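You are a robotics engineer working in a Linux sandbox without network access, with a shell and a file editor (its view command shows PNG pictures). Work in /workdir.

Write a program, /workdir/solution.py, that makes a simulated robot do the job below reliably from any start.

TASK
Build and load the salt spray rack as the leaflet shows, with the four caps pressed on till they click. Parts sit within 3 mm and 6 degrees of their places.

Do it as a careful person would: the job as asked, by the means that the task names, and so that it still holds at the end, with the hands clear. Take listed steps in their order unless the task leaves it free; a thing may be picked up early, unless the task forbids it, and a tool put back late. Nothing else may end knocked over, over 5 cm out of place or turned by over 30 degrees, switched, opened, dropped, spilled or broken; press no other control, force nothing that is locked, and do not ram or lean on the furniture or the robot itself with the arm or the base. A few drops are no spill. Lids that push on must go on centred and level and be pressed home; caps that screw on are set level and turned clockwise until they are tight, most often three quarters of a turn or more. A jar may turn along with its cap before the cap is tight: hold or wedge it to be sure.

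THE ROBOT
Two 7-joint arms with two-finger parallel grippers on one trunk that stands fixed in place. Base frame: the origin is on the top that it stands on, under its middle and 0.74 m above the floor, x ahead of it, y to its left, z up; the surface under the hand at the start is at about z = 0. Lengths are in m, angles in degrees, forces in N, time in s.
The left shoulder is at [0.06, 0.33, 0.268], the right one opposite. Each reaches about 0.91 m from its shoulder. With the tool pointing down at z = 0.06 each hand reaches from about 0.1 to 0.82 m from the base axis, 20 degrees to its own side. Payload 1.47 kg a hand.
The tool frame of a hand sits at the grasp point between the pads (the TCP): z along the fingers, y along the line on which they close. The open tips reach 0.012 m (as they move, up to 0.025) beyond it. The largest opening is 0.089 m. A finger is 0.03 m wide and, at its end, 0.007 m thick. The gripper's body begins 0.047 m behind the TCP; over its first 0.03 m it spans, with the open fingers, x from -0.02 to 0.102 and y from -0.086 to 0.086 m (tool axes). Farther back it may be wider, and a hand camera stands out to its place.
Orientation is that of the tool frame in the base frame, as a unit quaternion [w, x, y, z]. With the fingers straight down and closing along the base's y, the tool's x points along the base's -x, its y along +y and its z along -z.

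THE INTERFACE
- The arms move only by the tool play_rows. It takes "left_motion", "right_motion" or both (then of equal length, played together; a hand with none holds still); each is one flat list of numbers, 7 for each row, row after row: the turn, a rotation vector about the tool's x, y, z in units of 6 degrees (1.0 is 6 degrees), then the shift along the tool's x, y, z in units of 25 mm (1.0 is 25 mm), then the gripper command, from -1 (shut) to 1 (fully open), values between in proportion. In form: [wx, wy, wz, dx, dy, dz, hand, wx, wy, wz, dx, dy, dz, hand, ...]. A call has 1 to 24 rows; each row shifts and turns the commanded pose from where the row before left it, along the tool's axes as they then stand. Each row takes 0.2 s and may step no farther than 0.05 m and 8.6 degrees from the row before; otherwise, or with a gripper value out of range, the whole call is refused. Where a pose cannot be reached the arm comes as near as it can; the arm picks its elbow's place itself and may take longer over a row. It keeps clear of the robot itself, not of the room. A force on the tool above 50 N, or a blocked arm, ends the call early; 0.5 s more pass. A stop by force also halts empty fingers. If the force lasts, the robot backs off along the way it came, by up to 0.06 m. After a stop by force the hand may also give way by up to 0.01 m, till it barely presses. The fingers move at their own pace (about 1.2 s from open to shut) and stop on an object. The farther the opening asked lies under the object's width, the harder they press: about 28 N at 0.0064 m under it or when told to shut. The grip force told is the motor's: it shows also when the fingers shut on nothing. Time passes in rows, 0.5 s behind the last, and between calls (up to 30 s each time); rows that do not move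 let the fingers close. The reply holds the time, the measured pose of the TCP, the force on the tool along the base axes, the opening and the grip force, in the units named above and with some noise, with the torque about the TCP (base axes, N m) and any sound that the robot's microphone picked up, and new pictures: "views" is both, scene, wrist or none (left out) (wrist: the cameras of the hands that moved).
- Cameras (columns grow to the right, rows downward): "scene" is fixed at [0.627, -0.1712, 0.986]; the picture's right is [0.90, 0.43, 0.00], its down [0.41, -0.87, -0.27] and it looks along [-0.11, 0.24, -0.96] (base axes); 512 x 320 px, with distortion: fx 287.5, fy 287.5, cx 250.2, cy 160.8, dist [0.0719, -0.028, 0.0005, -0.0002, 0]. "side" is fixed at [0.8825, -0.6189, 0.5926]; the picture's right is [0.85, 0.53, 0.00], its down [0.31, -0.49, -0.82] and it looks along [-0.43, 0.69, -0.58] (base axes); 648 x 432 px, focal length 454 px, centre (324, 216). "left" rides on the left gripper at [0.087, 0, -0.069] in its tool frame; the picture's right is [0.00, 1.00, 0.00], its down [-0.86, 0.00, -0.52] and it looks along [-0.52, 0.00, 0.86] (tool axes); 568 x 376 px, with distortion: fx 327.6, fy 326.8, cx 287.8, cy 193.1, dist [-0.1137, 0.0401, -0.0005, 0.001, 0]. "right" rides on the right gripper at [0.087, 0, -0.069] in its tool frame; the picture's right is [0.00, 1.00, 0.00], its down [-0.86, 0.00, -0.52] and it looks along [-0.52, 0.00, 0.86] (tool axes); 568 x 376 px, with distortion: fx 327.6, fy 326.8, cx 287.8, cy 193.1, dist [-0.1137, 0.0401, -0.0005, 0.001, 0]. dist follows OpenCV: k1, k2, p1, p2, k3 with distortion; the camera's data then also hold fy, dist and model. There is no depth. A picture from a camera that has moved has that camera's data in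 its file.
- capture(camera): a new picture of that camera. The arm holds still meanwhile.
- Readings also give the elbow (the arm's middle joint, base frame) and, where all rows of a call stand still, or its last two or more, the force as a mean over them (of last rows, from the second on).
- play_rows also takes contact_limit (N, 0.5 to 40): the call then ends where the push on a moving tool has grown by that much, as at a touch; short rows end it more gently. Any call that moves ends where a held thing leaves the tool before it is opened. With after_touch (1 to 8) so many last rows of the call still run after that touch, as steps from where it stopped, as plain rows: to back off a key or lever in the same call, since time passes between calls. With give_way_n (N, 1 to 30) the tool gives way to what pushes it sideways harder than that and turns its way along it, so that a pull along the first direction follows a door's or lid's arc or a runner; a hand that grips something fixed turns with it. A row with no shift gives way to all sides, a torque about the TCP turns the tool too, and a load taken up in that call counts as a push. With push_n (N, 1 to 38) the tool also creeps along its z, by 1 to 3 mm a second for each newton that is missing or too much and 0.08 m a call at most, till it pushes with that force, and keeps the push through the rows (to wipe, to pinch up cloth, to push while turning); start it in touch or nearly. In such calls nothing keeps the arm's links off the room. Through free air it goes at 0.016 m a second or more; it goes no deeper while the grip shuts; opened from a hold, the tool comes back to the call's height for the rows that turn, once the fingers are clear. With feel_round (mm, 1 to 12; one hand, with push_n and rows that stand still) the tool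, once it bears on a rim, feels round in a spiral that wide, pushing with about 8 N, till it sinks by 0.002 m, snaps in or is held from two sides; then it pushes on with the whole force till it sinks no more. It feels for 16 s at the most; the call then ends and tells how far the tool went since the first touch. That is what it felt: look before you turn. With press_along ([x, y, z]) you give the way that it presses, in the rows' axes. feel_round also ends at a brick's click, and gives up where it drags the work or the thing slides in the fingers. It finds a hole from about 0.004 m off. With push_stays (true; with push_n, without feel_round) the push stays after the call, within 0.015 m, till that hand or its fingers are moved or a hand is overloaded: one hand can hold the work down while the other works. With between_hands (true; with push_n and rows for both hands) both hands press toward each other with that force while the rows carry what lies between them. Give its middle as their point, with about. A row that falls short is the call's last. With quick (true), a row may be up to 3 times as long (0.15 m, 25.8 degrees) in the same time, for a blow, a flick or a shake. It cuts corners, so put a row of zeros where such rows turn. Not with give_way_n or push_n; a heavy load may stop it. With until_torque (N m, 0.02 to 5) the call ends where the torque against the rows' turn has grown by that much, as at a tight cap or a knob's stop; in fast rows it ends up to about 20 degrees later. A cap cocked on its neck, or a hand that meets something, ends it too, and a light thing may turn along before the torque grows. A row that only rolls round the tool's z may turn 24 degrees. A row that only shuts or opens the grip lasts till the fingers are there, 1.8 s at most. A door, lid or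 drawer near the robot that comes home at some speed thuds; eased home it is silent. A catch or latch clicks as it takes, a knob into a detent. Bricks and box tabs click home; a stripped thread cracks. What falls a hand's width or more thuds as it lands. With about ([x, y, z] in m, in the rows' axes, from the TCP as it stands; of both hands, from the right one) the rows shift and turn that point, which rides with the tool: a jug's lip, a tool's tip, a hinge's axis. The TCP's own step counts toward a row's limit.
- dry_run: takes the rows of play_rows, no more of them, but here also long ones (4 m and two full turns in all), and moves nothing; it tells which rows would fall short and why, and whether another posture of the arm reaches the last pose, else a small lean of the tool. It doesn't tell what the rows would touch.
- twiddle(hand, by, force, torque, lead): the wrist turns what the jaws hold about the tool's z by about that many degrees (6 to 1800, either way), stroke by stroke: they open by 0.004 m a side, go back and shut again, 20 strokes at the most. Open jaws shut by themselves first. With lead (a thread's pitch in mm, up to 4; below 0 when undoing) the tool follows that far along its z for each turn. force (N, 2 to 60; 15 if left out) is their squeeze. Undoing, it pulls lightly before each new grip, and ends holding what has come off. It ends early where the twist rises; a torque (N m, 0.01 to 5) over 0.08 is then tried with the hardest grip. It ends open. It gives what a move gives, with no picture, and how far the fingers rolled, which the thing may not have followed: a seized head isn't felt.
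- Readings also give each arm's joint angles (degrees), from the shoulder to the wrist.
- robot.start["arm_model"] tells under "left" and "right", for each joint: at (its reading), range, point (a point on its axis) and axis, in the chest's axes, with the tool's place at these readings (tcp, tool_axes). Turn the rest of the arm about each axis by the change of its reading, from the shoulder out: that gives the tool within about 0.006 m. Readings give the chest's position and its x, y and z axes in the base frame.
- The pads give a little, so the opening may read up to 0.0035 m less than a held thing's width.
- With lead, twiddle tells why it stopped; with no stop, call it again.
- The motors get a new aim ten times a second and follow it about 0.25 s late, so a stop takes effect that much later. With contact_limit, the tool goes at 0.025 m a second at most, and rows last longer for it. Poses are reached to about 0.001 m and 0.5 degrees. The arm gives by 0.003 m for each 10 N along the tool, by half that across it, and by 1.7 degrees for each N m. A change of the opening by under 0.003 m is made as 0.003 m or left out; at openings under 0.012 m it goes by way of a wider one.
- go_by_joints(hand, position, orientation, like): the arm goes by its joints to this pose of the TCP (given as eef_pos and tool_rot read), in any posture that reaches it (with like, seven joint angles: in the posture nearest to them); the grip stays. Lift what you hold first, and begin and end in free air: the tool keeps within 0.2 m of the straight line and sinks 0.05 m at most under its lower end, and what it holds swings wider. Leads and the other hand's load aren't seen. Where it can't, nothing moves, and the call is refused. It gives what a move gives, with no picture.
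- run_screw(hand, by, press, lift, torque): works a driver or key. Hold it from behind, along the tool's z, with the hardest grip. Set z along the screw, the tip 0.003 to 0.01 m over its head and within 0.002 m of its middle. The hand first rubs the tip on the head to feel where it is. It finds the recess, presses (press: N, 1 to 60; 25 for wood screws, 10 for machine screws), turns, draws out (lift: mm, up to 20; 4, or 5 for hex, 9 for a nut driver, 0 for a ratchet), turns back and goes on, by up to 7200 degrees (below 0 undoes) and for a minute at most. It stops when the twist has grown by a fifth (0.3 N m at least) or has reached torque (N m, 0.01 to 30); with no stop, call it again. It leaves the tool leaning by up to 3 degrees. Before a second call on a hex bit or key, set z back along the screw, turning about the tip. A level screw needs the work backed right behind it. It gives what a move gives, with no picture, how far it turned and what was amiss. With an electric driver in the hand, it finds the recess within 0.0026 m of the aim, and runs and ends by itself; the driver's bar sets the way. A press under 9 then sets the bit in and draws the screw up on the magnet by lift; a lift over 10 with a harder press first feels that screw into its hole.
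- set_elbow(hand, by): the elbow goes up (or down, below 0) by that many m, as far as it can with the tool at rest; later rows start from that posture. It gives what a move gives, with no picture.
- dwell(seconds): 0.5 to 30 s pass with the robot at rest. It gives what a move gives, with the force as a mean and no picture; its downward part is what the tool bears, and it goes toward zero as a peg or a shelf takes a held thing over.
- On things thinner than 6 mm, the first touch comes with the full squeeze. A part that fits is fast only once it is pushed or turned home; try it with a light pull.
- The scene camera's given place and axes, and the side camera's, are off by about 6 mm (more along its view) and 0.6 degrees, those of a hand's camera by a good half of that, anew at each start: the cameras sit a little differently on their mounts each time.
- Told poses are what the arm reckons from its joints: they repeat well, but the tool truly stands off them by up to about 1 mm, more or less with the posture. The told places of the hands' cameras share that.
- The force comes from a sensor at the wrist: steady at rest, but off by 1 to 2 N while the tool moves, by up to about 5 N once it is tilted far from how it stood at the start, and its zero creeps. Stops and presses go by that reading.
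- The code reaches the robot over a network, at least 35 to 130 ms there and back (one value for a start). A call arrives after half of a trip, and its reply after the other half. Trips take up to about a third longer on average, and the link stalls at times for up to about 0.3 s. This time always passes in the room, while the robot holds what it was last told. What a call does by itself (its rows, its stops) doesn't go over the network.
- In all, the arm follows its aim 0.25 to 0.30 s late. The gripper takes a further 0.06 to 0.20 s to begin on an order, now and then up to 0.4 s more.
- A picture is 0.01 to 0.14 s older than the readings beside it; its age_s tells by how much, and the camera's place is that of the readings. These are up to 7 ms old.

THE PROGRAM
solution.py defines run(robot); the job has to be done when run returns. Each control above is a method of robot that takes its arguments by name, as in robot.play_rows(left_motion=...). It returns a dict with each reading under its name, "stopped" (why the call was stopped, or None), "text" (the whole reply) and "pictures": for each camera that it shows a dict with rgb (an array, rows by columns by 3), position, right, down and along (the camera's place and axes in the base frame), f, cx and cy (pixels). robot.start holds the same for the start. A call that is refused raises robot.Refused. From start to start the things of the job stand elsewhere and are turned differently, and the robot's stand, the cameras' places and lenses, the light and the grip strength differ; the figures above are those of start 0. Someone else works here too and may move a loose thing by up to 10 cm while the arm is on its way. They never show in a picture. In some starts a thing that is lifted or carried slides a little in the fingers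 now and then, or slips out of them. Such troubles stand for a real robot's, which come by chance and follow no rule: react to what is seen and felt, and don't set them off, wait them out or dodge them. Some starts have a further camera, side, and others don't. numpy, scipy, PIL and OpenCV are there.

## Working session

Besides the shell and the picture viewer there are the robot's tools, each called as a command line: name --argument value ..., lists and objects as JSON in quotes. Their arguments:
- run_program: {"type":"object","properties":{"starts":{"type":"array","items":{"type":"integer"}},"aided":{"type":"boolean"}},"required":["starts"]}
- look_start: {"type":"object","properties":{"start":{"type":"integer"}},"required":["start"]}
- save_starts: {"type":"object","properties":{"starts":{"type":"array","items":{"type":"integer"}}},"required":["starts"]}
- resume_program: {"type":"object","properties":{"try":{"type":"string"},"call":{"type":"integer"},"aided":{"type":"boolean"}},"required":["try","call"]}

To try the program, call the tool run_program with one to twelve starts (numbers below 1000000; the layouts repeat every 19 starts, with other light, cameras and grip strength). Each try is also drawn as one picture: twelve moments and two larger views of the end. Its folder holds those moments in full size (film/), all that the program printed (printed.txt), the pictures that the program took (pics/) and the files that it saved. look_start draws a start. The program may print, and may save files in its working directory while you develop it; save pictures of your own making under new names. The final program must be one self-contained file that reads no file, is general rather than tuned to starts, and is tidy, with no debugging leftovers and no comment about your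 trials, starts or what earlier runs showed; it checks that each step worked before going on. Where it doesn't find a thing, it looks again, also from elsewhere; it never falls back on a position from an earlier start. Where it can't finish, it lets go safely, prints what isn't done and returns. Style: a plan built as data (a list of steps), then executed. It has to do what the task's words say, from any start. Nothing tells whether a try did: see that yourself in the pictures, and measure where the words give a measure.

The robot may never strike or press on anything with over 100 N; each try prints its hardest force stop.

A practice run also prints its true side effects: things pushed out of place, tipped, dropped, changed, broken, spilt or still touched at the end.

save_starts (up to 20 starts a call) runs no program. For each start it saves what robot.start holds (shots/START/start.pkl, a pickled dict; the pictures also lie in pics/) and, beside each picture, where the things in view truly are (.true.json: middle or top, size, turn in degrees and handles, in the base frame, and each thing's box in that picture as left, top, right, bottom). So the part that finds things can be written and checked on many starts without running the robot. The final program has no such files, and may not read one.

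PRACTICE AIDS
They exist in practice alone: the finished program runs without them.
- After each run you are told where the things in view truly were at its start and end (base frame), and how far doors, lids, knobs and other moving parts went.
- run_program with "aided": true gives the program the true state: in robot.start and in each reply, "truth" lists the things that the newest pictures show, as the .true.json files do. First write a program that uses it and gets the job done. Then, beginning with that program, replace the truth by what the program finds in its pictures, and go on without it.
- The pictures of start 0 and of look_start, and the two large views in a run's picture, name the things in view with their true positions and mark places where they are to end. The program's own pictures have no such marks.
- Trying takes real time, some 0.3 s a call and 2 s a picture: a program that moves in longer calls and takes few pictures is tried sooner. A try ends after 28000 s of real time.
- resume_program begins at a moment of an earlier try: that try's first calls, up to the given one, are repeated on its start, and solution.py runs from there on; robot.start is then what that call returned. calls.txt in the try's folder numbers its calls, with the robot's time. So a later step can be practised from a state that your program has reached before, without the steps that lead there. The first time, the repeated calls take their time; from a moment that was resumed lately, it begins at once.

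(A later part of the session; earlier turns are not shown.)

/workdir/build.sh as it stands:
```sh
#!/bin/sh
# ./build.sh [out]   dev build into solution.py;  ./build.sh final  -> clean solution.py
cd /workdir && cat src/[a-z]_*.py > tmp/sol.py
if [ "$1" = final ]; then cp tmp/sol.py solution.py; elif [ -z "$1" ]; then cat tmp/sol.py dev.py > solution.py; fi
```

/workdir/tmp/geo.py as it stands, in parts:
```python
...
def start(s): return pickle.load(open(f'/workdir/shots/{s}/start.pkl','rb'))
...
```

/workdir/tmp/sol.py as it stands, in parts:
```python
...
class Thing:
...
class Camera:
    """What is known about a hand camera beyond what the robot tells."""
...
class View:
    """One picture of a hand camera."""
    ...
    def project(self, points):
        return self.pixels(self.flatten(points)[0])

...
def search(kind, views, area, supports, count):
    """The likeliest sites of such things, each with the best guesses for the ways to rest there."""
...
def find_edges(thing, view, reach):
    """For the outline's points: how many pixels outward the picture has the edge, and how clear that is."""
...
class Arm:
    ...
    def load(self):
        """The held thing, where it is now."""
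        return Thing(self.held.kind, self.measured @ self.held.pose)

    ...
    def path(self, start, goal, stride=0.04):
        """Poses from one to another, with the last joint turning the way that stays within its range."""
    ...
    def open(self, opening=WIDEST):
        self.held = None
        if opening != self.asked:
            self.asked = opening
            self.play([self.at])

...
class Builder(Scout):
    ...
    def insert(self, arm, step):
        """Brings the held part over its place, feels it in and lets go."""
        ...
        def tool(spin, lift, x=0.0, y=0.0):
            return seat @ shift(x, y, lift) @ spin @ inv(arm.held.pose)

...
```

```bash
cd /workdir && cat src/f_job.py src/g_build.py
```

```text
# -------------------------------------------------------- moving and looking

SWEEP = [(0.28, 0.25, 180), (0.47, 0.30, 180), (0.47, 0.33, -90), (0.47, 0.28, 90), (0.50, 0.02, 90)]
LEVEL = (4, 4, 0.4, 0.2, 0.2, 4)


class Scout:
    """Takes the hands about the bench without touching anything, and finds out where things are."""

    def __init__(self, robot):
        readings = dict(robot.start)
        self.arms = [Arm(robot, name, readings) for name in ("right", "left")]
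        self.bench = Bench()
        self.active = self.arms[0]

    def partner(self, arm):
        return self.arms[arm is self.arms[0]]

    def raised(self, arm, tool, height):
        """The pose lifted till hand and load are above that height, and drawn in if that is out of reach."""
        shapes = [solid.vertices for solid in HAND + fingers(arm.asked)]
        shapes += [apply(arm.held.pose, arm.held.kind.vertices)] if arm.held else []
        tool = shift(z=max(height - apply(tool, np.vstack(shapes))[:, 2].min(), 0)) @ tool
        while arm.joints(tool)[3] < 0.012 and tool[0, 3] > 0.3:
            tool = pose(-0.005 * arm.outward(tool[:3, 3], tool[:3, 2])) @ tool
        return tool

    def travel(self, arm, goal, alone=True):
        """Goes up, across and down to a pose by the lowest way that is clear. Tells whether there is one."""
        other = self.partner(arm)
        if alone:
            self.park(other)
            self.active = arm
        arm.at = arm.measured
        cloud = np.vstack([self.bench.cloud(), apply(other.at, HAND_SKIN)])
        opening = arm.opening if arm.held else arm.asked
        for height in (0.13, 0.17, 0.22, 0.29):
            stops = [arm.at, self.raised(arm, arm.at, height), self.raised(arm, goal, height), goal]
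            crossing = arm.path(stops[1], stops[2], 0.025)
            if any(self.bench.room(arm, tool, opening, cloud, arm.held) < 0.012 for tool in crossing):
                continue
            legs = [arm.path(a, b) for a, b in zip(stops, stops[1:]) if norm(a - b) > 0.002]
            if legs and not arm.can_follow(sum(legs, [])):
                continue
            for leg in legs:
                if not arm.play(leg):
                    raise Trouble(f"the {arm.name} arm was stopped on its way")
            return True
        return False

    def park(self, arm):
        if norm(arm.at - arm.home) > 0.05:
            if not self.travel(arm, arm.home, alone=False):
                arm.move(self.raised(arm, arm.at, 0.3))
                arm.move(arm.home)
            arm.raise_elbow()

    def look(self, target, away, wish, subject=None):
        """A picture of a spot from where it shows well. The wish gives each line of sight a cost."""
        obstacles = cKDTree(self.bench.cloud(*[subject] if subject else []))
        cloud, options = self.bench.cloud(), []
        for arm, heading, lean, farther in product(self.arms, range(0, 360, 20), (0, 15, 30), (0, 0.07)):
            tool = arm.viewpoint(target, heading, away + farther, lean)
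            if not arm.held and arm.reaches(tool):
                eye = apply(tool, arm.mount[:3, 3])
                hidden = ramp(obstacles.query(np.linspace(target, eye, 16)[2:])[0].min(), 0.022, 0.005)
                cost = wish(unit(eye - target)) + 2 * hidden + lean / 50 + 10 * farther + arm.strain(tool) / 2
                cost += abs(arm.twist(tool) - arm.twist(arm.at)) / 500 + 0.4 * (arm is not self.active)
                options.append((cost + norm(target - arm.shoulder) * 3, arm, tool))
        for _, arm, tool in sorted(options, key=lambda option: option[0]):
            if self.bench.room(arm, tool, WIDEST, cloud) > 0.015:
                arm.asked = WIDEST
                if self.travel(arm, tool):
                    return arm.look()
        raise Trouble("no place to look from")

    def look_around(self, target, away, count, subject=None, views=()):
        """Pictures of a spot from directions that differ."""
        views = list(views)
        for _ in range(count):
            rays = [view.pose[:3, 3] - target for view in views]
            views.append(self.look(target, away, lambda ray: 2 * sum(ramp(angle(ray, r), 42, 10) for r in rays), subject))
        return views

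    def sweep(self, offset=0.0):
        """Pictures of the whole bench from high up."""
        views = []
        for arm in self.arms:
            for x, y, heading in SWEEP:
                target = np.array((x + offset, y * arm.side, 0))
                arm.asked = WIDEST
                if self.travel(arm, arm.viewpoint(target, -heading * arm.side + 600 * offset, 0.48)):
                    views.append(arm.look())
        return views

    def find_fixture(self, kind, views, area, support):
        found = [Thing(kind, where) for ways in search(kind, views, area, (support,), 3) for _, where in ways]
        for thing in found:
            fit([thing], views, (10, 10, 0.4, 0.3, 0.3, 6), (12, 10, 8, 6, 5, 4, 3, 3))
        if not found or max(thing.score for thing in found) < 0.2:
            raise Trouble(f"the {kind.name} is not in sight")
        return max(found, key=lambda thing: thing.score)

    def calibrate(self, arm, far_views):
        """Finds how a hand's camera sits on its mount, by looking at the base from three sides."""
        base, views = self.bench.base, [view for view in far_views if view.camera is arm.camera]
        for heading in (90, 180, 270)[::int(arm.side)]:
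            if self.travel(arm, arm.viewpoint(base.position + 0.02 * X, heading, 0.28)):
                views.append(arm.look())
        seen = [Thing(thing.kind, thing.pose) for thing in [base] + self.bench.loose if thing.kind in (BASE, RAIL)]
        fit(seen, views, (10, 10, 0.3, 0.2, 0.2, 5), (14, 12, 10, 8, 6, 4, 3, 2, 2, 2), camera=arm.camera)
        if seen[0].score < 0.55:
            arm.camera.error[:] = 0
            raise Trouble(f"the {arm.name} camera does not agree with the base")
        base.pose = seen[0].pose
        return views

    def balance_colours(self, views):
        """Sets each camera's gains so that the base shows as a plain grey."""
        spots = apply(self.bench.base.pose, np.array(list(product((-0.03, 0.03), np.linspace(-0.07, 0.07, 15), [0.012]))))
        for arm in self.arms:
            greys = np.vstack([view.lookup(view.raw, view.project(spots[view.sees(spots)]))
                               for view in views if view.camera is arm.camera])
            arm.camera.gains = np.float32(np.median(greys) / np.median(greys, axis=0))
            arm.camera.gains /= arm.camera.gains.mean()
        for view in views:
            view.update()

    def survey(self, offset):
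        """Finds everything on the bench."""
        bench = self.bench
        views = self.sweep(offset)
        bench.base, bench.loose = None, []
        bench.base = self.find_fixture(BASE, views, ((0.25, -0.45), (0.72, 0.45)), MAT_TOP)
        if bench.base.pose[0, 0] < 0:
            bench.base.pose = bench.base.pose @ turn(Z, 180)
        self.balance_colours(views)
        bench.leaflet = self.find_fixture(LEAFLET, views, ((0.10, -0.35), (0.50, 0.35)), 0)
        bench.adopt(RAIL, views, BENCH, (0.018,))
        views = [view for arm in self.arms[::-1] for view in self.calibrate(arm, views)]
        self.balance_colours(views)
        bench.leaflet.pose = bench.track(bench.leaflet, views, (10, 10, 0.4, 0.3, 1, 6)).pose
        bench.loose = []
        for kind in (RAIL, POST, YELLOW_BOLT, BLACK_BOLT, CAP, COUPON):
            bench.adopt(kind, views, BENCH, (0.018,) if kind is RAIL else (0, MAT_TOP))
        for view in views:
            view.allow_for(bench.things)
        bench.chart_mat(views)

    def hunt(self, kind, near=None):
        """Looks for missing parts of a kind, first around a spot and then all over the bench."""
        bench, wanted = self.bench, self.bench.missing(kind)
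        supports = SUPPORTS + (0.104,) * any(step.kind is RAIL for step in bench.built)
        if near is not None:
            for away, reach in ((0.30, 0.14), (0.40, 0.25)):
                if bench.missing(kind) == wanted:
                    bench.adopt(kind, self.look_around(near * (1, 1, 0), away, 3), around(near, reach), supports)
        for offset in (0.02, -0.03):
            if bench.missing(kind) == wanted:
                bench.adopt(kind, self.sweep(offset), BENCH, supports)
        if bench.missing(kind) == wanted:
            raise Trouble(f"a {kind.name} is nowhere to be seen")

    def examine(self, thing):
        """Finds a loose part's exact pose from close by."""
        bench, kind = self.bench, thing.kind
        top = thing.position + (0.03 * thing.axis if kind is COUPON else 0)
        views = self.look_around(top, 0.27 if kind is RAIL else 0.20, 2, thing)
        supports = sorted({*SUPPORTS, round(max(thing.foot, BASE_TOP), 3)})
        for last in (False, True):
            for view in views:
                view.allow_for(bench.others(thing))
            found = [seen for seen in detect(kind, views, around(thing.position, 0.035), supports, 2)
                     if seen.score > 0.25 and not any(map(seen.overlaps, bench.others(thing)))]
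            if last or found and found[0].score > 0.6:
                break
            views = self.look_around(top, 0.22, 1, thing, views)
        if not found:
            raise Lost(thing)
        thing.pose, thing.score = found[0].pose, found[0].score
        if kind is CAP:
            if abs(thing.axis[2]) < 0.7:
                views.append(self.look(thing.position, 0.17, lambda ray: -6 * abs(ray @ thing.axis), thing))
                thing.pose = bench.track(thing, views, (2, 2, 1, 6, 6, 15)).pose
            if mouth_side(thing, views) < 0:
                thing.pose = thing.pose @ turn(X, 180)


class Lost(Trouble):
    def __init__(self, thing):
        super().__init__(f"the {thing.kind.name} is not where it was")
        self.thing = thing


# ------------------------------------------------------------------ building

PROBES = [(0, 0)] + [(radius * np.cos(t), radius * np.sin(t)) for radius, count in ((0.0013, 6), (0.0028, 10))
                     for t in np.arange(count) * 2 * np.pi / count]
SLOT_PROBES = [(0, 0)] + [(0, side * n * 0.0008) for n in range(1, 7) for side in (-1, 1)]
HOVER = 0.028
HARDEST_PRESS = 43


class Builder(Scout):
    """Takes the parts and builds them in."""

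    def __init__(self, robot):
        super().__init__(robot)
        self.blocked = []       # tool poses at which a grasp came to nothing

    def placings(self, arm, step, held):
        """The turns of a part about its axis in which this arm can put it in."""
        seat, lift = self.bench.seat(step), shift(z=step.kind.depth + HOVER)
        turns = [turn(Z, spin) for spin in range(0, 360, step.kind.period)]
        return [spin for spin in turns if arm.reaches(seat @ spin @ inv(held)) and arm.reaches(lift @ seat @ spin @ inv(held))]

    def can_build(self, arm, step, grasp):
        straight = grasp.lean == 0 or step.kind is not CAP
        return grasp.role == "top" and straight and bool(self.placings(arm, step, inv(grasp.pose)))

    def choose_grasp(self, step, thing):
        """The best way to take a part, as (cost, arm, grasp, opening), or None."""
        options, cloud, best = [], self.bench.cloud(thing), None
        for arm, grasp in product(self.arms, thing.kind.grasps):
            tool = thing.pose @ grasp.pose
            tilt = angle(tool[:3, 2], -Z)
            if tilt < 35 and arm.reaches(tool) and arm.reaches(shift(z=0.04) @ tool):
                cost = {"top": 0, "foot": 3, "spare": 6}[grasp.role] + tilt / 25 + abs(grasp.lean) / 25 + arm.strain(tool)
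                cost += 2 * sum(norm(tool[:3, 3] - bad[:3, 3]) < 0.02 and abs(tool[:3, 1] @ bad[:3, 1]) > 0.8
                                for bad in self.blocked)
                options.append((cost + norm(tool[:3, 3] - arm.shoulder) + 0.1 * (arm is not self.active), arm, grasp))
        for cost, arm, grasp in sorted(options, key=lambda option: option[0]):
            if best and cost > best[0]:
                break
            tool = thing.pose @ grasp.pose
            cost += 2 * (grasp.role == "top" and not self.can_build(arm, step, grasp))
            for margin in (0.016, 0.008):
                opening = grasp.width + margin
                room = self.bench.room(arm, tool, opening, cloud)
                sunk = ramp(self.bench.tips_over_floor(tool, opening), 0, -0.004)
                total = cost + 1.5 * ramp(room, 0.012, 0) + 5 * ramp(room, 0, -0.004) + 8 * sunk + 0.6 * (margin < 0.01)
                if room > -0.012 and (not best or total < best[0]):
                    best = total, arm, grasp, opening
        return best

    def choose_part(self, step):
        if not any(thing.kind is step.kind for thing in self.bench.loose):
            self.hunt(step.kind)
        parts = [thing for thing in self.bench.loose if thing.kind is step.kind]
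        return min(parts, key=lambda thing: (self.choose_grasp(step, thing) or (99,))[0] - thing.score / 2)

    def see_held(self, arm, view, slack):
        """Corrects where the held part is taken to be in the hand."""
        seen = self.bench.track(Thing(arm.held.kind, view.tool @ arm.held.pose), [view], slack, frame=view.tool)
        if seen.score > 0.4:
            arm.held.pose = inv(view.tool) @ seen.pose
        return seen

    def close_on(self, arm, thing, grasp):
        """Shuts the fingers on a part. Tells whether they have it."""
        arm.shut()
        if abs(arm.opening - grasp.width) > min(0.004, grasp.width * 0.6):
            return False
        off = difference(arm.measured, thing.pose @ grasp.pose)
        arm.held = Thing(thing.kind, nudged(np.eye(4), off * (1, 0, 1, 0, 1, 0)) @ inv(grasp.pose))
        arm.grasp = grasp
        arm.rested = np.eye(4) if grasp.role == "top" else pose(rotation=thing.pose[:3, :3])
        return True

    def take(self, step, thing):
        """Picks a loose part up and gives the arm that has it."""
        choice = self.choose_grasp(step, thing)
        if not choice:
            raise Trouble(f"there is no room to take the {thing.kind.name}")
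        _, arm, grasp, opening = choice
        tool = thing.pose @ grasp.pose
        top = apply(thing.pose, thing.kind.vertices)[:, 2].max()
        above = shift(z=top + 0.022 + finger_reach(opening) - tool[2, 3])
        arm.asked = opening
        if not self.travel(arm, above @ tool):
            self.blocked.append(tool)
            raise Trouble(f"there is no way to the {thing.kind.name}")
        seen = self.bench.track(thing, [arm.look()], LEVEL)
        if seen.score < 0.35 or norm(seen.position - thing.position) > 0.004:
            raise Trouble(f"the {thing.kind.name} has moved")
        thing.pose = seen.pose
        tool = thing.pose @ grasp.pose
        arm.hone(above @ tool)
        arm.move(tool, contact_limit=4)
        if arm.measured[2, 3] - tool[2, 3] > 0.0025 or not self.close_on(arm, thing, grasp):
            arm.open(opening)
            arm.move(above @ tool)
            self.blocked.append(tool)
            raise Trouble(f"the fingers did not get hold of the {thing.kind.name}")
        self.bench.loose.remove(thing)
        self.see_held(arm, arm.look(), (1.5, 0.5, 0.4, 0.3, 0.7, 0.3))
        arm.move(shift(z=0.03) @ arm.at, 0.015)
        return arm

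    def let_go(self, arm):
        """Opens the fingers just enough and draws them off upward. Gives the part as it was left."""
        thing = arm.load
        arm.open(arm.grasp.width + 0.011)
        top = apply(thing.pose, thing.kind.vertices)[:, 2].max()
        arm.move(shift(z=max(top + 0.045 + finger_reach(arm.asked) - arm.at[2, 3], 0.02)) @ arm.at, 0.02)
        return thing

    def set_down(self, arm):
        """Puts the held part on a bare place of the board."""
        kind, cloud = arm.held.kind, self.bench.cloud()
        resting = shift(z=-Thing(kind, arm.rested).foot) @ arm.rested
        for spot in self.bench.free_spots(self.arms, 0.032):
            tools = [pose(spot) @ turn(Z, yaw) @ resting @ inv(arm.held.pose) for yaw in range(0, 360, 30)]
            for tool in sorted(filter(arm.reaches, tools), key=arm.strain):
                if (self.bench.room(arm, tool, arm.grasp.width + 0.016, cloud, arm.held) > 0.01
                        and self.travel(arm, shift(z=0.02) @ tool)):
                    arm.move(shift(z=-0.006) @ tool, contact_limit=3)
                    self.bench.loose.append(self.let_go(arm))
                    return
        raise Trouble("there is no bare place on the board")

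    def meetings(self, giver, step):
        """Poses in which a part can change hands, as (giver's pose, taker's grasp), the best first."""
        taker, cloud, kind = self.partner(giver), self.bench.cloud(), giver.held.kind
        holds = [grasp for grasp in kind.grasps if grasp.role == "top" and grasp.lean == 0]
        leaning = [grasp for grasp in kind.grasps if grasp.role == "top" and abs(grasp.lean) == 12]
        if kind is not CAP and not any(self.can_build(taker, step, grasp) for grasp in holds):
            holds = [grasp for grasp in leaning if self.can_build(taker, step, grasp)] or holds
        hand = apply(inv(giver.held.pose), np.vstack([HAND_SKIN, FINGER_SKIN + (giver.opening - 0.022) / 2 * Y * np.sign(FINGER_SKIN)]))
        between = [distance(HAND + fingers(grasp.width + 0.012), apply(inv(grasp.pose), hand)).min() for grasp in holds]
        for spot, height in product(self.bench.free_spots(self.arms, 0.032)[::12][:3], (0.17, 0.21, 0.26)):
            options = []
            for tilt, twist in product((45, 65, 90), range(-135, 136, 15)):
                tool = giver.untwisted(spot + height * Z, apply(turn(X, -tilt * giver.side), -Z)) @ turn(Z, twist)
                for grasp, gap in zip(holds, between):
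                    other = tool @ giver.held.pose @ grasp.pose
                    if other[2, 2] < 0.1 and other[1, 2] * giver.side > 0.3 and giver.reaches(tool) and taker.reaches(other):
                        cost = giver.strain(tool) + taker.strain(other) + abs(other[0, 2]) + abs(other[2, 2] - tool[2, 2])
                        options.append((cost + 3 * ramp(gap, 0.008, -0.004), tool, other, grasp))
            for _, tool, other, grasp in sorted(options, key=lambda option: option[0])[:12]:
                if min(self.bench.room(giver, tool, 0.03, cloud, giver.held), self.bench.room(taker, other, 0.04, cloud)) > 0.02:
                    yield tool, grasp

    def hand_over(self, giver, step):
        """Has the other hand take the part by its top, and gives that arm."""
        taker, back = self.partner(giver), shift(z=-0.045)
        for tool, grasp in islice(self.meetings(giver, step), 6):
            taker.asked = grasp.width + 0.012
            if self.travel(giver, tool) and self.travel(taker, giver.load.pose @ grasp.pose @ back, alone=False):
                break
        else:
            raise Trouble("the hands find no place to meet")
        self.see_held(giver, giver.look(), (2, 0.5, 2, 0.3, 3, 0.3))
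        view, thing = taker.look(), giver.load
        view.allow_for([Thing(Kind("fingers", ANY, fingers(giver.opening)[:4]), giver.measured)])
        seen = Thing(thing.kind, thing.pose)
        fit([seen], [view], (2, 2, 0.7, 1, 1, 1), (7, 5, 4, 3, 2, 2), view.tool)
        thing = seen if seen.score > 0.5 else thing
        taker.hone(thing.pose @ grasp.pose @ shift(z=-0.03))
        if not taker.move(thing.pose @ grasp.pose, contact_limit=3):
            taker.move(taker.at @ shift(z=-0.001))
        if not self.close_on(taker, thing, grasp):
            taker.open(grasp.width + 0.012)
            taker.move(taker.at @ back)
            raise Trouble(f"the {taker.name} hand did not get hold of the {thing.kind.name}")
        giver.open(giver.grasp.width + 0.014)
        giver.move(giver.at @ shift(z=-0.07), 0.02)
        self.park(giver)
        return taker

    def aim(self, arm, step):
        """Looks at the part in the hand and at what is to take it, and gives its seat."""
        bench, view = self.bench, arm.look()
        held = self.see_held(arm, view, (1.2, 0.5, 3, 0.3, 2, 0.3))
        seat = bench.seat(step)
        rails = [thing for thing in bench.built.values() if thing.kind is RAIL and abs(thing.position - seat[:3, 3])[0] < 0.02]
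        fixture = rails[0] if step.kind in (CAP, BLACK_BOLT, YELLOW_BOLT) else bench.base
        view.allow_for(bench.others(fixture) + [held])
        seen = Thing(fixture.kind, fixture.pose)
        fit([seen], [view], (2, 2, 0.4, 0.2, 0.2, 1), (7, 5, 4, 3, 2, 2))
        if seen.score < 0.4:
            raise Trouble(f"the {fixture.kind.name} is not where it was")
        fixture.pose = seen.pose
        if fixture is bench.base:
            return bench.seat(step)
        side = np.sign(fixture.pose[:3, 1] @ seat[:3, 1])
        return pose(apply(fixture.pose, np.array((0, side * step.place[1], step.place[2] - 0.065))), seat[:3, :3])

    def press(self, arm, goal):
        """Pushes down in steps, keeping the yielding arm over the spot, till there is a click. Tells whether there was."""
        idle, clicked = arm.read("ft_force")[2], False
        while not clicked and arm.at[2, 3] > goal[2, 3] - 0.05:
            force = abs(arm.read("ft_force")[2] - idle)
            if force > HARDEST_PRESS - 2:
                break
            now = arm.measured
            nudge = (goal - now)[:3, 3] * (1, 1, 0) - Z * np.clip((HARDEST_PRESS - force) * 0.0005, 0.001, 0.003)
            finished = arm.move(pose(arm.at[:3, 3] + nudge, goal[:3, :3] @ now[:3, :3].T @ arm.at[:3, :3]))
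            clicked = arm.heard != "None"
            if not finished:
                break
        arm.move(shift(z=0.001) @ arm.measured, 0.01)
        return clicked

    def insert(self, arm, step):
        """Brings the held part over its place, feels it in and lets go."""
        kind, cloud, seat = step.kind, self.bench.cloud(), self.bench.seat(step)

        def tool(spin, lift, x=0.0, y=0.0):
            return seat @ shift(x, y, lift) @ spin @ inv(arm.held.pose)

        def cost(spin):
            room = self.bench.room(arm, tool(spin, 0.006), arm.grasp.width + 0.011, cloud)
            facing = unit((seat[:3, 3] - self.bench.base.position) * (1, 1, 0)) @ tool(spin, 0)[:3, 0]
            return arm.strain(tool(spin, 0)) + 3 * ramp(room, 0.012, -0.004) - 0.3 * facing

        spin = next((spin for spin in sorted(self.placings(arm, step, arm.held.pose), key=cost)[:4]
                     if self.travel(arm, tool(spin, kind.depth + HOVER))), None)
        if spin is None:
            raise Trouble("there is no way to the place")
        seat = self.aim(arm, step)
        for x, y in SLOT_PROBES if kind is COUPON else PROBES[:1] if kind is CAP else PROBES:
            arm.hone(tool(spin, kind.depth + 0.004, x, y))
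            arm.move(tool(spin, -0.002, x, y), contact_limit=5)
            if kind is CAP:
                self.press(arm, tool(spin, 0))
                break
            if arm.load.position[2] - seat[2, 3] < kind.depth - 0.007:
                break
            arm.move(shift(z=0.005) @ arm.at)
        else:
            raise Trouble(f"the {kind.name} does not go in")
        self.let_go(arm)

    def press_home(self, cap):
        """Presses a cap that sits on its post with the tips of the shut fingers."""
        cloud, top = self.bench.cloud(cap), cap.position + (0.0085 + finger_reach(0)) * Z
        options = [(arm, pose(top) @ turn(Z, yaw) @ POINTING_DOWN) for arm in self.arms for yaw in range(0, 360, 30)]
        for arm, tool in sorted(options, key=lambda option: option[0].strain(option[1]) + norm(top - option[0].shoulder)):
            arm.asked = 0
            if arm.reaches(tool) and self.bench.room(arm, tool, 0, cloud) > 0.005 and self.travel(arm, shift(z=0.015) @ tool):
                arm.hone(shift(z=0.006) @ tool)
                arm.move(shift(z=-0.006) @ tool, contact_limit=5)
                self.press(arm, tool)
                arm.move(shift(z=0.04) @ tool)
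                return

    def sight(self, step, views):
        """The part of a step as the views show it in or over its seat, and how far off that is."""
        seat, tries = self.bench.seat(step), []
        for view in views:
            view.allow_for(self.bench.others(self.bench.built.get(step)))
        for lift in np.arange(0, step.kind.depth + 0.003, 0.005) if len(views) > 1 else (0,):
            tries.append(Thing(step.kind, shift(z=lift) @ seat))
            fit(tries[-1:], views, (1.5, 1.5, 2, 1, 1, 3) if len(views) > 1 else (1.5, 1.5, 0.5, 0.5, 0.5, 3))
        seen = max(tries, key=lambda thing: thing.score - 5 * norm(thing.position - seat[:3, 3]))
        return seen, norm(seen.position - seat[:3, 3]) + angle(seen.axis, Z) * 0.0003

    def verify(self, step, views):
        """Books a step as done if its part is seen in its seat, from close by if these views leave a doubt."""
        seen, off = self.sight(step, views)
        for last in (False, True):
            if seen.score > 0.5 and off < 0.002:
                break
            seen, off = self.sight(step, self.look_around(self.bench.seat(step)[:3, 3], 0.20, 2, self.bench.built.get(step)))
            if last or step.kind is not CAP or seen.score < 0.5 or off < 0.003:
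                break
            self.press_home(seen)
        self.bench.built.pop(step, None)
        if seen.score > 0.35 and off < 0.003:
            self.bench.built[step] = seen
        elif seen.score > 0.5:
            self.bench.loose.append(seen)
        else:
            self.hunt(step.kind, seen.position)

    def inspect(self):
        """Checks that all that was built in is still in place."""
        views = self.look_around(self.bench.base.position + 0.05 * Z, 0.30, 3)
        for step in list(self.bench.built):
            covered = step.kind is POST and any(s.kind is RAIL and s.place[0] == step.place[0] for s in self.bench.built)
            if not covered:
                self.verify(step, views)

    def attempt(self, step):
        thing = self.choose_part(step)
        self.examine(thing)
        arm = self.take(step, thing)
        if arm.grasp.role == "foot":
            arm = self.hand_over(arm, step)
            if step.kind is CAP:
                return self.set_down(arm)
        if not self.can_build(arm, step, arm.grasp):
            return self.set_down(arm)
        self.insert(arm, step)
        return self.verify(step, [arm.look()])

    def mend(self, trouble):
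        """Brings the hands and what is known back into order after something went wrong."""
        if isinstance(trouble, Lost):
            self.bench.loose.remove(trouble.thing)
            self.hunt(trouble.thing.kind, trouble.thing.position)
        for arm in self.arms:
            if arm.held and isinstance(trouble, Dropped):
                kind, spot = arm.held.kind, arm.load.position
                arm.open(max(arm.grasp.width + 0.011, 0.03))
                self.hunt(kind, spot)
                if self.bench.built:
                    self.inspect()
            elif arm.held:
                self.set_down(arm)

    def persist(self, action, tries):
        """Tries something, mending what goes wrong, till it returns True. Gives the last trouble if it never does."""
        trouble, reason = None, "it would not go into place"
        for _ in range(tries):
            try:
                pending, trouble = trouble, None
                if pending:
                    self.mend(pending)
                if action():
                    return None
            except (Trouble, self.arms[0].robot.Refused) as error:
                trouble = reason = error
        return reason


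def run(robot):
    builder = Builder(robot)
    bench, offsets = builder.bench, iter((0, 0.02, -0.03))
    reason = builder.persist(lambda: builder.survey(next(offsets)) or True, 3)
    for _ in range(3):
        for step in PLAN:
            if not reason and step not in bench.built:
                reason = builder.persist(lambda: builder.attempt(step) or step in bench.built, 10)
        reason = reason or builder.persist(lambda: builder.inspect() or True, 3)
        if reason or len(bench.built) == len(PLAN):
            break
    builder.persist(lambda: builder.mend(None) or True, 2)
    for arm in builder.arms:
        builder.park(arm)
    undone = [step.text for step in PLAN if step not in bench.built]
    print(f"Not done ({reason}): {'; '.join(undone)}" if undone else "The rack is built and loaded.")
```

```bash
cd /workdir && ls runs/008_start57 | head -30; ls runs/008_start57/pics | head -5; head -150 runs/008_start57/log.txt | cut -c1-220
```

```text
calls.txt
film
film.png
log.txt
pics
printed.txt
solution.py
state_007.json
state_010.json
state_013.json
state_017.json
state_020.json
state_026.json
state_029.json
state_032.json
state_036.json
state_039.json
state_043.json
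state_046.json
state_049.json
state_055.json
state_058.json
state_061.json
state_067.json
state_070.json
state_075.json
state_083.json
state_089.json
state_097.json
state_102.json
000_left.json
000_left.png
000_right.json
000_right.png
000_scene.json
   0  > survey 0
  39   find_fixture base[441.   -0.7  23.5] t0 s0.79
  39   find_fixture leaflet[261.7 -43.9 133.8] t30 s0.73
  39   adopt rail[554.2  -0.8  24.3] t0 s0.87 | rail[616.6  -0.9  24.5] t0 s0.86
  39   > calibrate left [v7, v10, v13, v17, v20]
  49   < calibrate [v26, v29, v32, v36, v39] [-0.9  1.6  0.6] [0.09, -0.13, 0.0] base[439.7  -1.2  23.4] t0 s0.79
  49   > calibrate right [v7, v10, v13, v17, v20]
  61   < calibrate [v7, v10, v13, v17, v20] [-2.9  4.2 -2.1] [0.31, 0.5, -0.04] base[439.1   0.3  23.4] t0 s0.79
  61   track leaflet [v26, v29, v32, v36, v39] d[-0.9 -0.6  1.3] r[-0.4  0.4  0.2] s0.77
  61   adopt rail[614.9  -0.8  24.3] t1 s0.81 | rail[552.6  -0.7  24.8] t0 s0.79
  61   adopt post[ 404.7 -180.1   59. ] t0 s0.82 | post[ 474.7 -179.8   58.5] t0 s0.75 | post[ 474.5 -244.5   57.5] t0 s0.71 | post[ 404.4 -245.5   52.7] t0 s0.66
  61   adopt yellow bolt[420.4 174.9  41.8] t3 s0.62 | yellow bolt[334.1 238.9  30.2] t1 s0.45
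  61   adopt black bolt[535.3 300.6  40.4] t0 s0.68 | black bolt[656.3 202.1  30.5] t0 s0.63
  61   adopt cap[ 430.8 -318.1   20. ] t0 s0.94 | cap[ 503.7 -305.9   20.2] t0 s0.90 | cap[ 674.9 -272.6   10.6] t0 s0.73 | cap[ 626.3 -213.2   21.9] t92 s0.42
  61   adopt coupon[394.6 298.9  44.8] t0 s0.45
  61   chart_mat board[495.   -1.5   0. ] t0 s0.00 [ 286.  715. 2000.] clutter 696
  61  > attempt coupon into the slot
  61   > examine coupon[394.6 298.9  44.8] t0 s0.45
  70   < examine  coupon[388.5 303.9  31. ] t0 s0.67
  70   > take coupon into the slot coupon[388.5 303.9  31. ] t0 s0.67
  75    track coupon [v75] d[ 1.7 -0.9  0. ] r[ 0.   0.  -2.8] s0.44
  79    hone [-0.1  0.1 -0.6] [0.1 0.  0.3]
  80      . l [390.2 303.8  64.8] F [0.5, 0.5, 0.1] w 0.0194  
  81      . l [394.3 303.7  66.9] F [8.1, -0.9, 0.0] w 0.003  
  82      . l [394.3 303.8  66.9] F [8.0, -0.9, 0.1] w 0.003  
  82    close_on True left top/0 w3.0 F25.5 off[0.8 4.  1.1] tw88
  83    track coupon [v83] d[ 2.1 -0.2  0.1] r[ 0.   0.1 -0. ] s0.21
  84   < take left 
  84   > insert left coupon into the slot
  88    > aim left coupon into the slot
  89     track coupon [v89] d[-0.1  0.1 -0. ] r[-0.1  0.2  0. ] s0.97
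  89    < aim P[439.7  -0.7  70.2] 
  93    hone [-0.5  0.2  0.3] [-0.1 -0.3 -0.3]
  94      . l [439.4  -0.7 104.1] F [0.4, 0.3, -0.5] w 0.0027  
  97   > verify coupon into the slot [v97]
  97    sight coupon into the slot [v97] coupon[440.6  -1.9  70.1] t1 s0.53 off [ 0.9 -1.1 -0.1]
  97  > attempt near right post into the base
  97   > examine post[ 404.7 -180.1   59. ] t0 s0.82
 105   < examine  post[ 404.6 -180.2   60. ] t0 s0.93
 105   > take near right post into the base post[ 404.6 -180.2   60. ] t0 s0.93
 108    track post [v108] d[0.3 0.2 0.1] r[ 0.  -0.  -0.3] s0.91
 112    hone [-0.7  0.2  0.5] [0.2 0.1 0.1]
 113      . r [ 404.2 -179.4   89.7] F [0.0, -0.1, 0.2] w 0.0376  
 115    close_on True right top/0 w21.7 F27.9 off[0.8 0.3 0. ] tw53
 116    track post [v116] d[-0.4  0.2 -0.1] r[-0.  -0.3  0. ] s0.86
 117   < take right 
 117   > insert right near right post into the base
 121    > aim right near right post into the base
 122     track post [v122] d[ 0.5  0.  -1.2] r[-0.  0.  0.] s0.94
 122    < aim P[394.1 -95.1  69. ] 
 126    hone [ 0.2 -0.4  0.6] [-0.4 -0.2  0.2]
 127      . r [393.7 -94.7 100.2] F [0.3, -0.2, 1.3] w 0.0217  stopped in row 1 (right hand): the force on the to
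 130   > verify near right post into the base [v130]
 130    sight near right post into the base [v130] post[393.9 -94.8  69.2] t0 s0.94 off [-0.2  0.3  0.2]
 130  > attempt near left post into the base
 130   > examine post[ 404.4 -245.5   52.7] t0 s0.66
 136   < examine  post[ 405.4 -245.1   61.3] t0 s0.84
 136   > take near left post into the base post[ 405.4 -245.1   61.3] t0 s0.84
 139    track post [v139] d[ 0.1 -0.1 -0.1] r[ 0. -0.  1.] s0.93
 143    hone [-0.   0.3 -0.6] [0.6 0.3 0. ]
 144      . r [ 405.9 -244.3   90.7] F [-0.3, 0.1, 0.1] w 0.0384  
 146    close_on True right top/0 w22.0 F27.7 off[ 0.3  0.8 -0.3] tw53
 147    track post [v147] d[-0.5  0.8 -0. ] r[-0.2 -0.2  0. ] s0.79
 148   < take right 
 148   > insert right near left post into the base
 152    > aim right near left post into the base
 153     track post [v153] d[-0.8 -0.3  1.6] r[-0.8 -0.3  0. ] s0.69
 153    < aim P[394.6  95.   69.2] 
 156    hone [0.3 0.1 0.8] [-0.   0.1 -0.2]
 157      . r [394.8  95.6 100.9] F [-0.1, -0.3, 0.7] w 0.022  stopped in row 1 (right hand): the force on the to
 160   > verify near left post into the base [v160]
 160    sight near left post into the base [v160] post[395.   95.1  69.3] t0 s0.89 off [0.4 0.1 0.1]
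 160  > attempt far right post into the base
 160   > examine post[ 474.7 -179.8   58.5] t0 s0.75
 166   < examine  post[ 475.1 -179.9   60.1] t0 s0.94
 166   > take far right post into the base post[ 475.1 -179.9   60.1] t0 s0.94
 169    track post [v169] d[-0.2  0.4  0.1] r[0.1 0.  0. ] s0.92
 173    hone [-0.5 -0.4  0.3] [-0.2 -0.1  0.3]
 174      . r [ 474.7 -179.8   90.1] F [-0.1, -0.1, 0.3] w 0.0384  
 176    close_on True right top/0 w22.0 F27.9 off[ 0.5  0.1 -0.2] tw-46
 177    track post [v177] d[-0.   0.1 -0. ] r[-0.1 -0.5  0. ] s0.70
 178   < take right 
 178   > insert right far right post into the base
 182    > aim right far right post into the base
 183     track post [v183] d[ 0.2 -0.1 -0.5] r[-0.  -0.9  0. ] s0.93
 183    < aim P[483.2 -94.9  69.3] 
 187    hone [ 0.3  0.  -0.9] [ 0.3  0.1 -0. ]
 188      . r [482.7 -94.4 100.4] F [0.2, 0.2, 0.6] w 0.022  stopped in row 1 (right hand): the force on the to
 191   > verify far right post into the base [v191]
 191    sight far right post into the base [v191] post[484.3 -94.2  69.3] t0 s0.93 off [1.  0.6 0.1]
 191  > attempt far left post into the base
 191   > examine post[ 474.5 -244.5   57.5] t0 s0.71
 197   < examine  post[ 475.1 -244.7   60.3] t0 s0.94
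 197   > take far left post into the base post[ 475.1 -244.7   60.3] t0 s0.94
 200    track post [v200] d[-0.2 -0.3  0.1] r[-0.1  0.  -0.6] s0.95
 204    hone [-0.5  0.2 -0.1] [ 0.   0.1 -0. ]
 205      . r [ 474.3 -245.9   90.3] F [-0.1, 0.0, 0.2] w 0.0384  
 207    close_on True right top/0 w22.0 F27.8 off[ 0.5 -0.4  0.1] tw52
 208    track post [v208] d[-0.7  0.1 -0.4] r[0.2 0.5 0. ] s0.81
 209   < take right 
 209   > insert right far left post into the base
 213    > aim right far left post into the base
 214     track post [v214] d[ 0.5 -0.1  0.7] r[-0.1 -1.1  0. ] s0.81
 214    < aim P[481.9  93.3  69.6] 
 218    hone [-0.1 -0.6  0.3] [ 0.4  0.1 -0.1]
 219      . r [483.3  93.3 101. ] F [2.0, 1.6, -0.6] w 0.022  stopped in row 1 (right hand): the force on the to
 222   > verify far left post into the base [v222]
 222    sight far left post into the base [v222] post[484.3  94.5  69.6] t0 s0.91 off [2.4 1.2 0. ]
 230    sight far left post into the base [v225, v230] post[484.3  94.6  69.3] t0 s0.81 off [ 2.4  1.3 -0.3]
 230  > attempt near rail onto its posts
 230   > examine rail[552.6  -0.7  24.8] t0 s0.79
 236   < examine  rail[552.6  -1.3  23.1] t0 s0.88
 236   > take near rail onto its posts rail[552.6  -1.3  23.1] t0 s0.88
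 240    track rail [v240] d[0.4 1.2 0.2] r[-0.2  0.  -0. ] s0.76
 244    hone [-0.8 -0.1  0.4] [-0.6  0.1 -0.2]
 245      . l [551.7   0.1  43.2] F [0.4, 0.5, 0.1] w 0.0502  
 247    close_on True left top/0 w33.8 F27.8 off[-0.  -1.3 -0.1] tw56
 248    track rail [v248] d[ 0.3 -0.1 -0.2] r[0.  0.3 0.4] s0.65
 249   < take left 
 249   > insert left near rail onto its posts
 252    > aim left near rail onto its posts
 253     track rail [v253] d[ 0.3  0.  -0.2] r[ 0.  -0.  -0.1] s0.70
 253    < aim P[395.1  -1.9 100.6] 
 257    hone [-0.1  0.1  0.2] [ 0.2  0.4 -0.3]
 258      . l [395.   -1.9 119.9] F [0.1, 1.4, 1.8] w 0.0338  
 261   > verify near rail onto its posts [v261]
 261    sight near rail onto its posts [v261] rail[395.1  -0.9 100.7] t0 s0.85 off [0.1 1.1 0.1]
 261  > attempt far rail onto its posts
 261   > examine rail[614.9  -0.8  24.3] t1 s0.81
 267   < examine  rail[615.2  -1.1  24.5] t0 s0.84
 267   > take far rail onto its posts rail[615.2  -1.1  24.5] t0 s0.84
 271    track rail [v271] d[-0.1  0.6 -0.3] r[-0.2 -0.  -0. ] s0.82
 275    hone [-0.6 -0.7  0.8] [ 0.5 -0.1 -0. ]
 276      . l [614.4  -0.8  44.7] F [0.7, 0.6, 0.4] w 0.0498  
 278    close_on True left top/0 w33.8 F28.2 off[-0.5 -0.6  0.5] tw59
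 279    track rail [v279] d[-0.  -0.2  0.3] r[-0.   0.1  0.2] s0.73
 280   < take left 
 280   > insert left far rail onto its posts
 283    > aim left far rail onto its posts
 284     track rail [v284] d[ 0.  -0.1  0.3] r[-0.  -0.2  0.1] s0.73
 284    !! aim the base is not where it was
 284  > mend the base is not where it was
 284   > set_down left
 288      . l [569.2  -0.5  46. ] F [0.7, 0.2, -0.6] w 0.0338  stopped in row 1 (left hand): the force on the too
 290  > attempt far rail onto its posts
 290   > examine rail[569.4   0.   24.8] t0 s0.00
 297   < examine  rail[569.1  -0.9  23.4] t0 s0.87
 297   > take far rail onto its posts rail[569.1  -0.9  23.4] t0 s0.87
 301    track rail [v301] d[0.6 1.1 0.3] r[-0.1 -0.  -0.1] s0.79
 305    hone [-0.8  0.6 -0.3] [-0.2 -0.2  0.1]
```

```bash
cd /workdir && cat tmp/data.py tmp/mont.py tmp/geo.py; ls runs/008_start57/pics | head -80 | tr '\n' ' '; sed -n 60,100p runs/008_start57/calls.txt | cut -c1-150
```

```text
import sys; sys.path.insert(0,'/workdir/tmp')
from geo import *
import os
STARTS=[39,40,41,42,43,45,46,49,51,53,54,55]
def data(s,run='007'):
    d=f'/workdir/runs/{run}_start{s}/'
    meta=json.load(open(d+'meta.json'))
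    fs=[f for f in sorted(glob.glob(d+'pics/*.png')) if not os.path.basename(f).startswith('000') and 'scene' not in f]
    assert len(fs)==len(meta)
    V=[]
    for f,m in zip(fs,meta):
        p=load(f); p.update(tag=m['tag'],hand=m['hand'],file=f); V.append(p)
    T=truth(s%19)
    c=[t for t in T if 'coupon' in t['name']][0]['centre']; O=np.array([c[0]+.045,c[1]-.3,0])
    return V,T,O
def views(s,S,run='007'):
    V,T,O=data(s,run)
    cams={h:S.Camera() for h in('left','right')}
    mount=S.pose((.087,0,-.069),np.array([[0,1,0],[-.856,0,-.517],[-.517,0,.856]]).T)
    out=[]
    for p in V:
        v=S.View(p,cams[p['hand']],mount,.089); v.tag=p['tag']; v.hand=p['hand']; out.append(v)
    return out,T,O,cams
def draw(S,v,things,k=1):
    im=np.clip(v.rgb,0,255).astype('u1')[:,:,::-1].copy(); im[v.cover>.5]//=2
    im=cv2.resize(im,None,fx=k,fy=k,interpolation=cv2.INTER_CUBIC)
    for t in things:
        P,n,o,c=S.find_edges(t,v,2)
        for q,oo,cc in zip(v.project(P),o,c):
            cv2.circle(im,tuple(np.int32((q+.5)*k)),0,(0,255,0) if cc>.5 and abs(oo)<1.2 else (0,0,255),1)
    return im
def sheet(ims,cols):
    ims=list(ims)
    while len(ims)%cols: ims.append(ims[0]*0)
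    cv2.imwrite('/workdir/tmp/v.png',np.vstack([np.hstack(ims[i:i+cols]) for i in range(0,len(ims),cols)]))
def calibrated(s,S):
    V,T,O,cams=views(s,S); C=pickle.load(open('/workdir/tmp/cal.pkl','rb'))[s]
    for h in cams: cams[h].error,cams[h].gains=C[h]
    for v in V: v.update()
    return V,T,O,cams
def true_things(T,S):
    out=[]
    for t in T:
        k=[k for n,k in(('coupon',S.COUPON),('rack post',S.POST),('cap',S.CAP),('black',S.BLACK_BOLT),('yellow z',S.YELLOW_BOLT),('rail',S.RAIL)) if n in t['name']]
        if k: out.append(S.Thing(k[0],S.pose(t['centre']))); out[-1].t=t
    return out
import sys,cv2,numpy as np,glob
# usage: mont.py dir cols scale names...
d,cols,sc=sys.argv[1],int(sys.argv[2]),float(sys.argv[3])
ims=[]
for n in sys.argv[4:]:
    for f in sorted(glob.glob(f'{d}/{n}*.png')+glob.glob(f'{d}/{n}*.jpg')):
        im=cv2.imread(f); im=cv2.resize(im,(int(568*sc),int(376*sc)),interpolation=cv2.INTER_CUBIC if sc>=1 else cv2.INTER_AREA)
        cv2.putText(im,f.split('/')[-1][:-4],(3,14),0,.5,(0,0,255),1); ims.append(im)
while len(ims)%cols: ims.append(ims[0]*0)
cv2.imwrite('/workdir/tmp/v.png',np.vstack([np.hstack(ims[i:i+cols]) for i in range(0,len(ims),cols)]))
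import numpy as np,cv2,pickle,json,glob
def proj(p,P):
    P=np.atleast_2d(P)-p['position']
    R=np.array([p['right'],p['down'],p['along']])
    c=P@R.T; x=c[:,0]/c[:,2]; y=c[:,1]/c[:,2]
    d=p.get('dist',np.zeros(5)); r2=x*x+y*y
    k=1+d[0]*r2+d[1]*r2**2+d[4]*r2**3
    xd=x*k+2*d[2]*x*y+d[3]*(r2+2*x*x); yd=y*k+d[2]*(r2+2*y*y)+2*d[3]*x*y
    return np.stack([p['f']*xd+p['cx'],p.get('fy',p['f'])*yd+p['cy']],1)
def truth(s):
    seen={}
    for f in glob.glob(f'/workdir/shots/{s}/pics/*.true.json'):
        for t in json.load(open(f))['things']: seen[(t['name'],tuple(t['centre']))]=t
    return list(seen.values())
def start(s): return pickle.load(open(f'/workdir/shots/{s}/start.pkl','rb'))
from scipy.spatial.transform import Rotation as Rot
def load(f):
    p={k:(np.array(v) if isinstance(v,list) else v) for k,v in json.load(open(f[:-4]+'.json')).items()}
    p['rgb']=cv2.imread(f)[:,:,::-1].copy(); return p
def corr(p,e):
    R=np.array([p['right'],p['down'],p['along']]).T
    q=dict(p); q['position']=p['position']+R@e[3:6]; R=R@Rot.from_rotvec(e[:3]).as_matrix()
    q['right'],q['down'],q['along']=R.T
    if len(e)>6: q['f']=p['f']*(1+e[6]); q['fy']=p['fy']*(1+e[6])
    return q
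def ortho(p,c,w,h,res,u=(0,1,0),v=(1,0,0)):
    a,b=np.meshgrid(np.arange(-w/2,w/2+1e-9,res),np.arange(-h/2,h/2+1e-9,res))
    P=np.array(c)+a[...,None]*np.array(u)+b[...,None]*np.array(v)
    q=proj(p,P.reshape(-1,3)).reshape(*a.shape,2).astype('f4')
    return cv2.remap(p['rgb'],q[...,0],q[...,1],cv2.INTER_CUBIC)
000_left.json 000_left.png 000_right.json 000_right.png 000_scene.json 000_scene.png 000_side.json 000_side.png 009_right.json 009_right.png 012_right.json 012_right.png 016_right.json 016_right.png 021_right.json 021_right.png 024_right.json 024_right.png 031_left.json 031_left.png 035_left.json 035_left.png 038_left.json 038_left.png 043_left.json 043_left.png 046_left.json 046_left.png 052_left.json 052_left.png 055_left.json 055_left.png 059_left.json 059_left.png 067_right.json 067_right.png 070_right.json 070_right.png 074_right.json 074_right.png 082_left.json 082_left.png 086_left.json 086_left.png 092_left.json 092_left.png 101_left.json 101_left.png 107_left.json 107_left.png 116_left.json 116_left.png 122_right.json 122_right.png 125_right.json 125_right.png 129_right.json 129_right.png 137_right.json 137_right.png 144_right.json 144_right.png 153_right.json 153_right.png 156_right.json 156_right.png 159_right.json 159_right.png 163_right.json 163_right.png 171_right.json 171_right.png 178_right.json 178_right.png 186_right.json 186_right.png 189_right.json 189_right.png 192_right.json 192_right.png 60 90.8 s play_rows
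61 90.9 s capture
62 121.0 s dry_run
63 126.5 s play_rows
64 127.9 s play_rows
65 128.0 s dry_run
66 130.2 s play_rows
67 130.3 s capture
68 130.6 s dry_run
69 134.9 s play_rows
70 134.9 s capture
71 135.3 s dry_run
72 140.8 s play_rows
73 142.2 s play_rows
74 143.3 s play_rows
75 143.3 s capture
76 144.2 s play_rows
77 145.1 s play_rows
78 145.9 s play_rows
79 146.7 s play_rows
80 149.2 s play_rows
81 150.7 s play_rows
82 151.5 s play_rows
83 151.6 s capture
84 153.0 s play_rows
85 153.1 s dry_run
86 154.3 s play_rows
87 157.2 s play_rows
88 158.2 s play_rows
89 158.3 s capture
90 159.4 s play_rows
91 160.2 s play_rows
92 161.1 s play_rows
93 161.9 s play_rows
94 163.3 s play_rows
95 164.6 s play_rows
96 166.0 s play_rows
97 166.1 s capture
98 167.4 s dry_run
99 171.3 s play_rows
100 171.4 s dry_run
```

```bash
cd /workdir && cat > tmp/rep.py <<'EOF'
"""Replay of a run's pictures: R=Run('runs/008_start57'); v=R.view(67)"""
import sys; sys.path.insert(0,'/workdir/tmp')
from geo import *
import os,re
import sol as S
np.set_printoptions(precision=1,suppress=True,linewidth=200)
KINDS={k.name:k for k in (S.BASE,S.LEAFLET,S.COUPON,S.POST,S.RAIL,S.CAP,S.BLACK_BOLT,S.YELLOW_BOLT)}
class Run:
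    def __init__(s,d):
        if not os.path.isdir(d): d=sorted(glob.glob(f'/workdir/runs/*{d}*'))[-1]
        s.d=d; s.start=int(re.search(r'start(\d+)',d).group(1))
        st=sorted(glob.glob(d+'/state_*.json'),key=lambda f:int(re.findall(r'\d+',f)[-1]))
        pics=sorted([f for f in glob.glob(d+'/pics/*.png') if not os.path.basename(f).startswith('000') and ('left' in f or 'right' in f)],key=lambda f:int(os.path.basename(f).split('_')[0]))
        pics=pics[len(pics)-len(st):]
        s.files={int(re.findall(r'\d+',a)[-1]):(a,b) for a,b in zip(st,pics)}
    def state(s,n): return json.load(open(s.files[n][0]))
    def view(s,n,cal=None):
        m=s.state(n); p=load(s.files[n][1]); c=S.Camera()
        if cal is not None:
            hand='left' if 'left' in s.files[n][1] else 'right'
            m2=s.state([k for k in s.files if hand in s.files[k][1]][-1]); m['error'],m['gains']=m2['error'],m2['gains']
        c.error=np.array(m['error']); c.gains=np.float32(m['gains'])
        v=S.View(p,c,np.array(m['mount']),m['opening']); v.n=n; v.m=m; v.hand='left' if 'left' in s.files[n][1] else 'right'
        v.things=[S.Thing(KINDS[k],np.array(P)) for k,P in m['things']]
        v.held=m['held'] and S.Thing(KINDS[m['held'][0]],v.tool@np.array(m['held'][1]))
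        return v
def draw(v,things,k=1,crop=None,label=None):
    im=np.clip(v.rgb,0,255).astype('u1')[:,:,::-1].copy()
    im=cv2.resize(im,None,fx=k,fy=k,interpolation=cv2.INTER_CUBIC)
    for t in things:
        P,n,o,c=S.find_edges(t,v,2)
        for q,oo,cc in zip(v.project(P),o,c):
            cv2.circle(im,tuple(np.int32((q+.5)*k)),0,(0,255,0) if cc>.5 and abs(oo)<1.2 else (0,0,255),1)
    if crop is not None:
        c,w,h=crop; q=np.int32(v.project(np.array(c,float))*k)
        im=cv2.copyMakeBorder(im,h,h,w,w,0); q=np.clip(q,0,(568*k,376*k)); im=im[q[1]+h//2:q[1]+h//2+h,q[0]+w//2:q[0]+w//2+w].copy()
    cv2.putText(im,label or str(v.n),(3,14),0,.5,(0,0,255),1)
    return im
def sheet(ims,cols):
    ims=list(ims)
    while len(ims)%cols: ims.append(ims[0]*0)
    cv2.imwrite('/workdir/tmp/v.png',np.vstack([np.hstack(ims[i:i+cols]) for i in range(0,len(ims),cols)]))
if __name__=='__main__':
    R=Run(sys.argv[1]); cols=int(sys.argv[2]); k=float(sys.argv[3]); out=[]
    for n in sys.argv[4:]:
        v=R.view(int(n)); out.append(draw(v,[t for t in v.things if t.kind is not S.LEAFLET]+([v.held] if v.held else []),k))
    sheet(out,cols)
EOF
./build.sh x; OMP_NUM_THREADS=1 python3 tmp/rep.py 008_start57 3 1 67 70 75 83 89 97
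```

```text
(no output)
```

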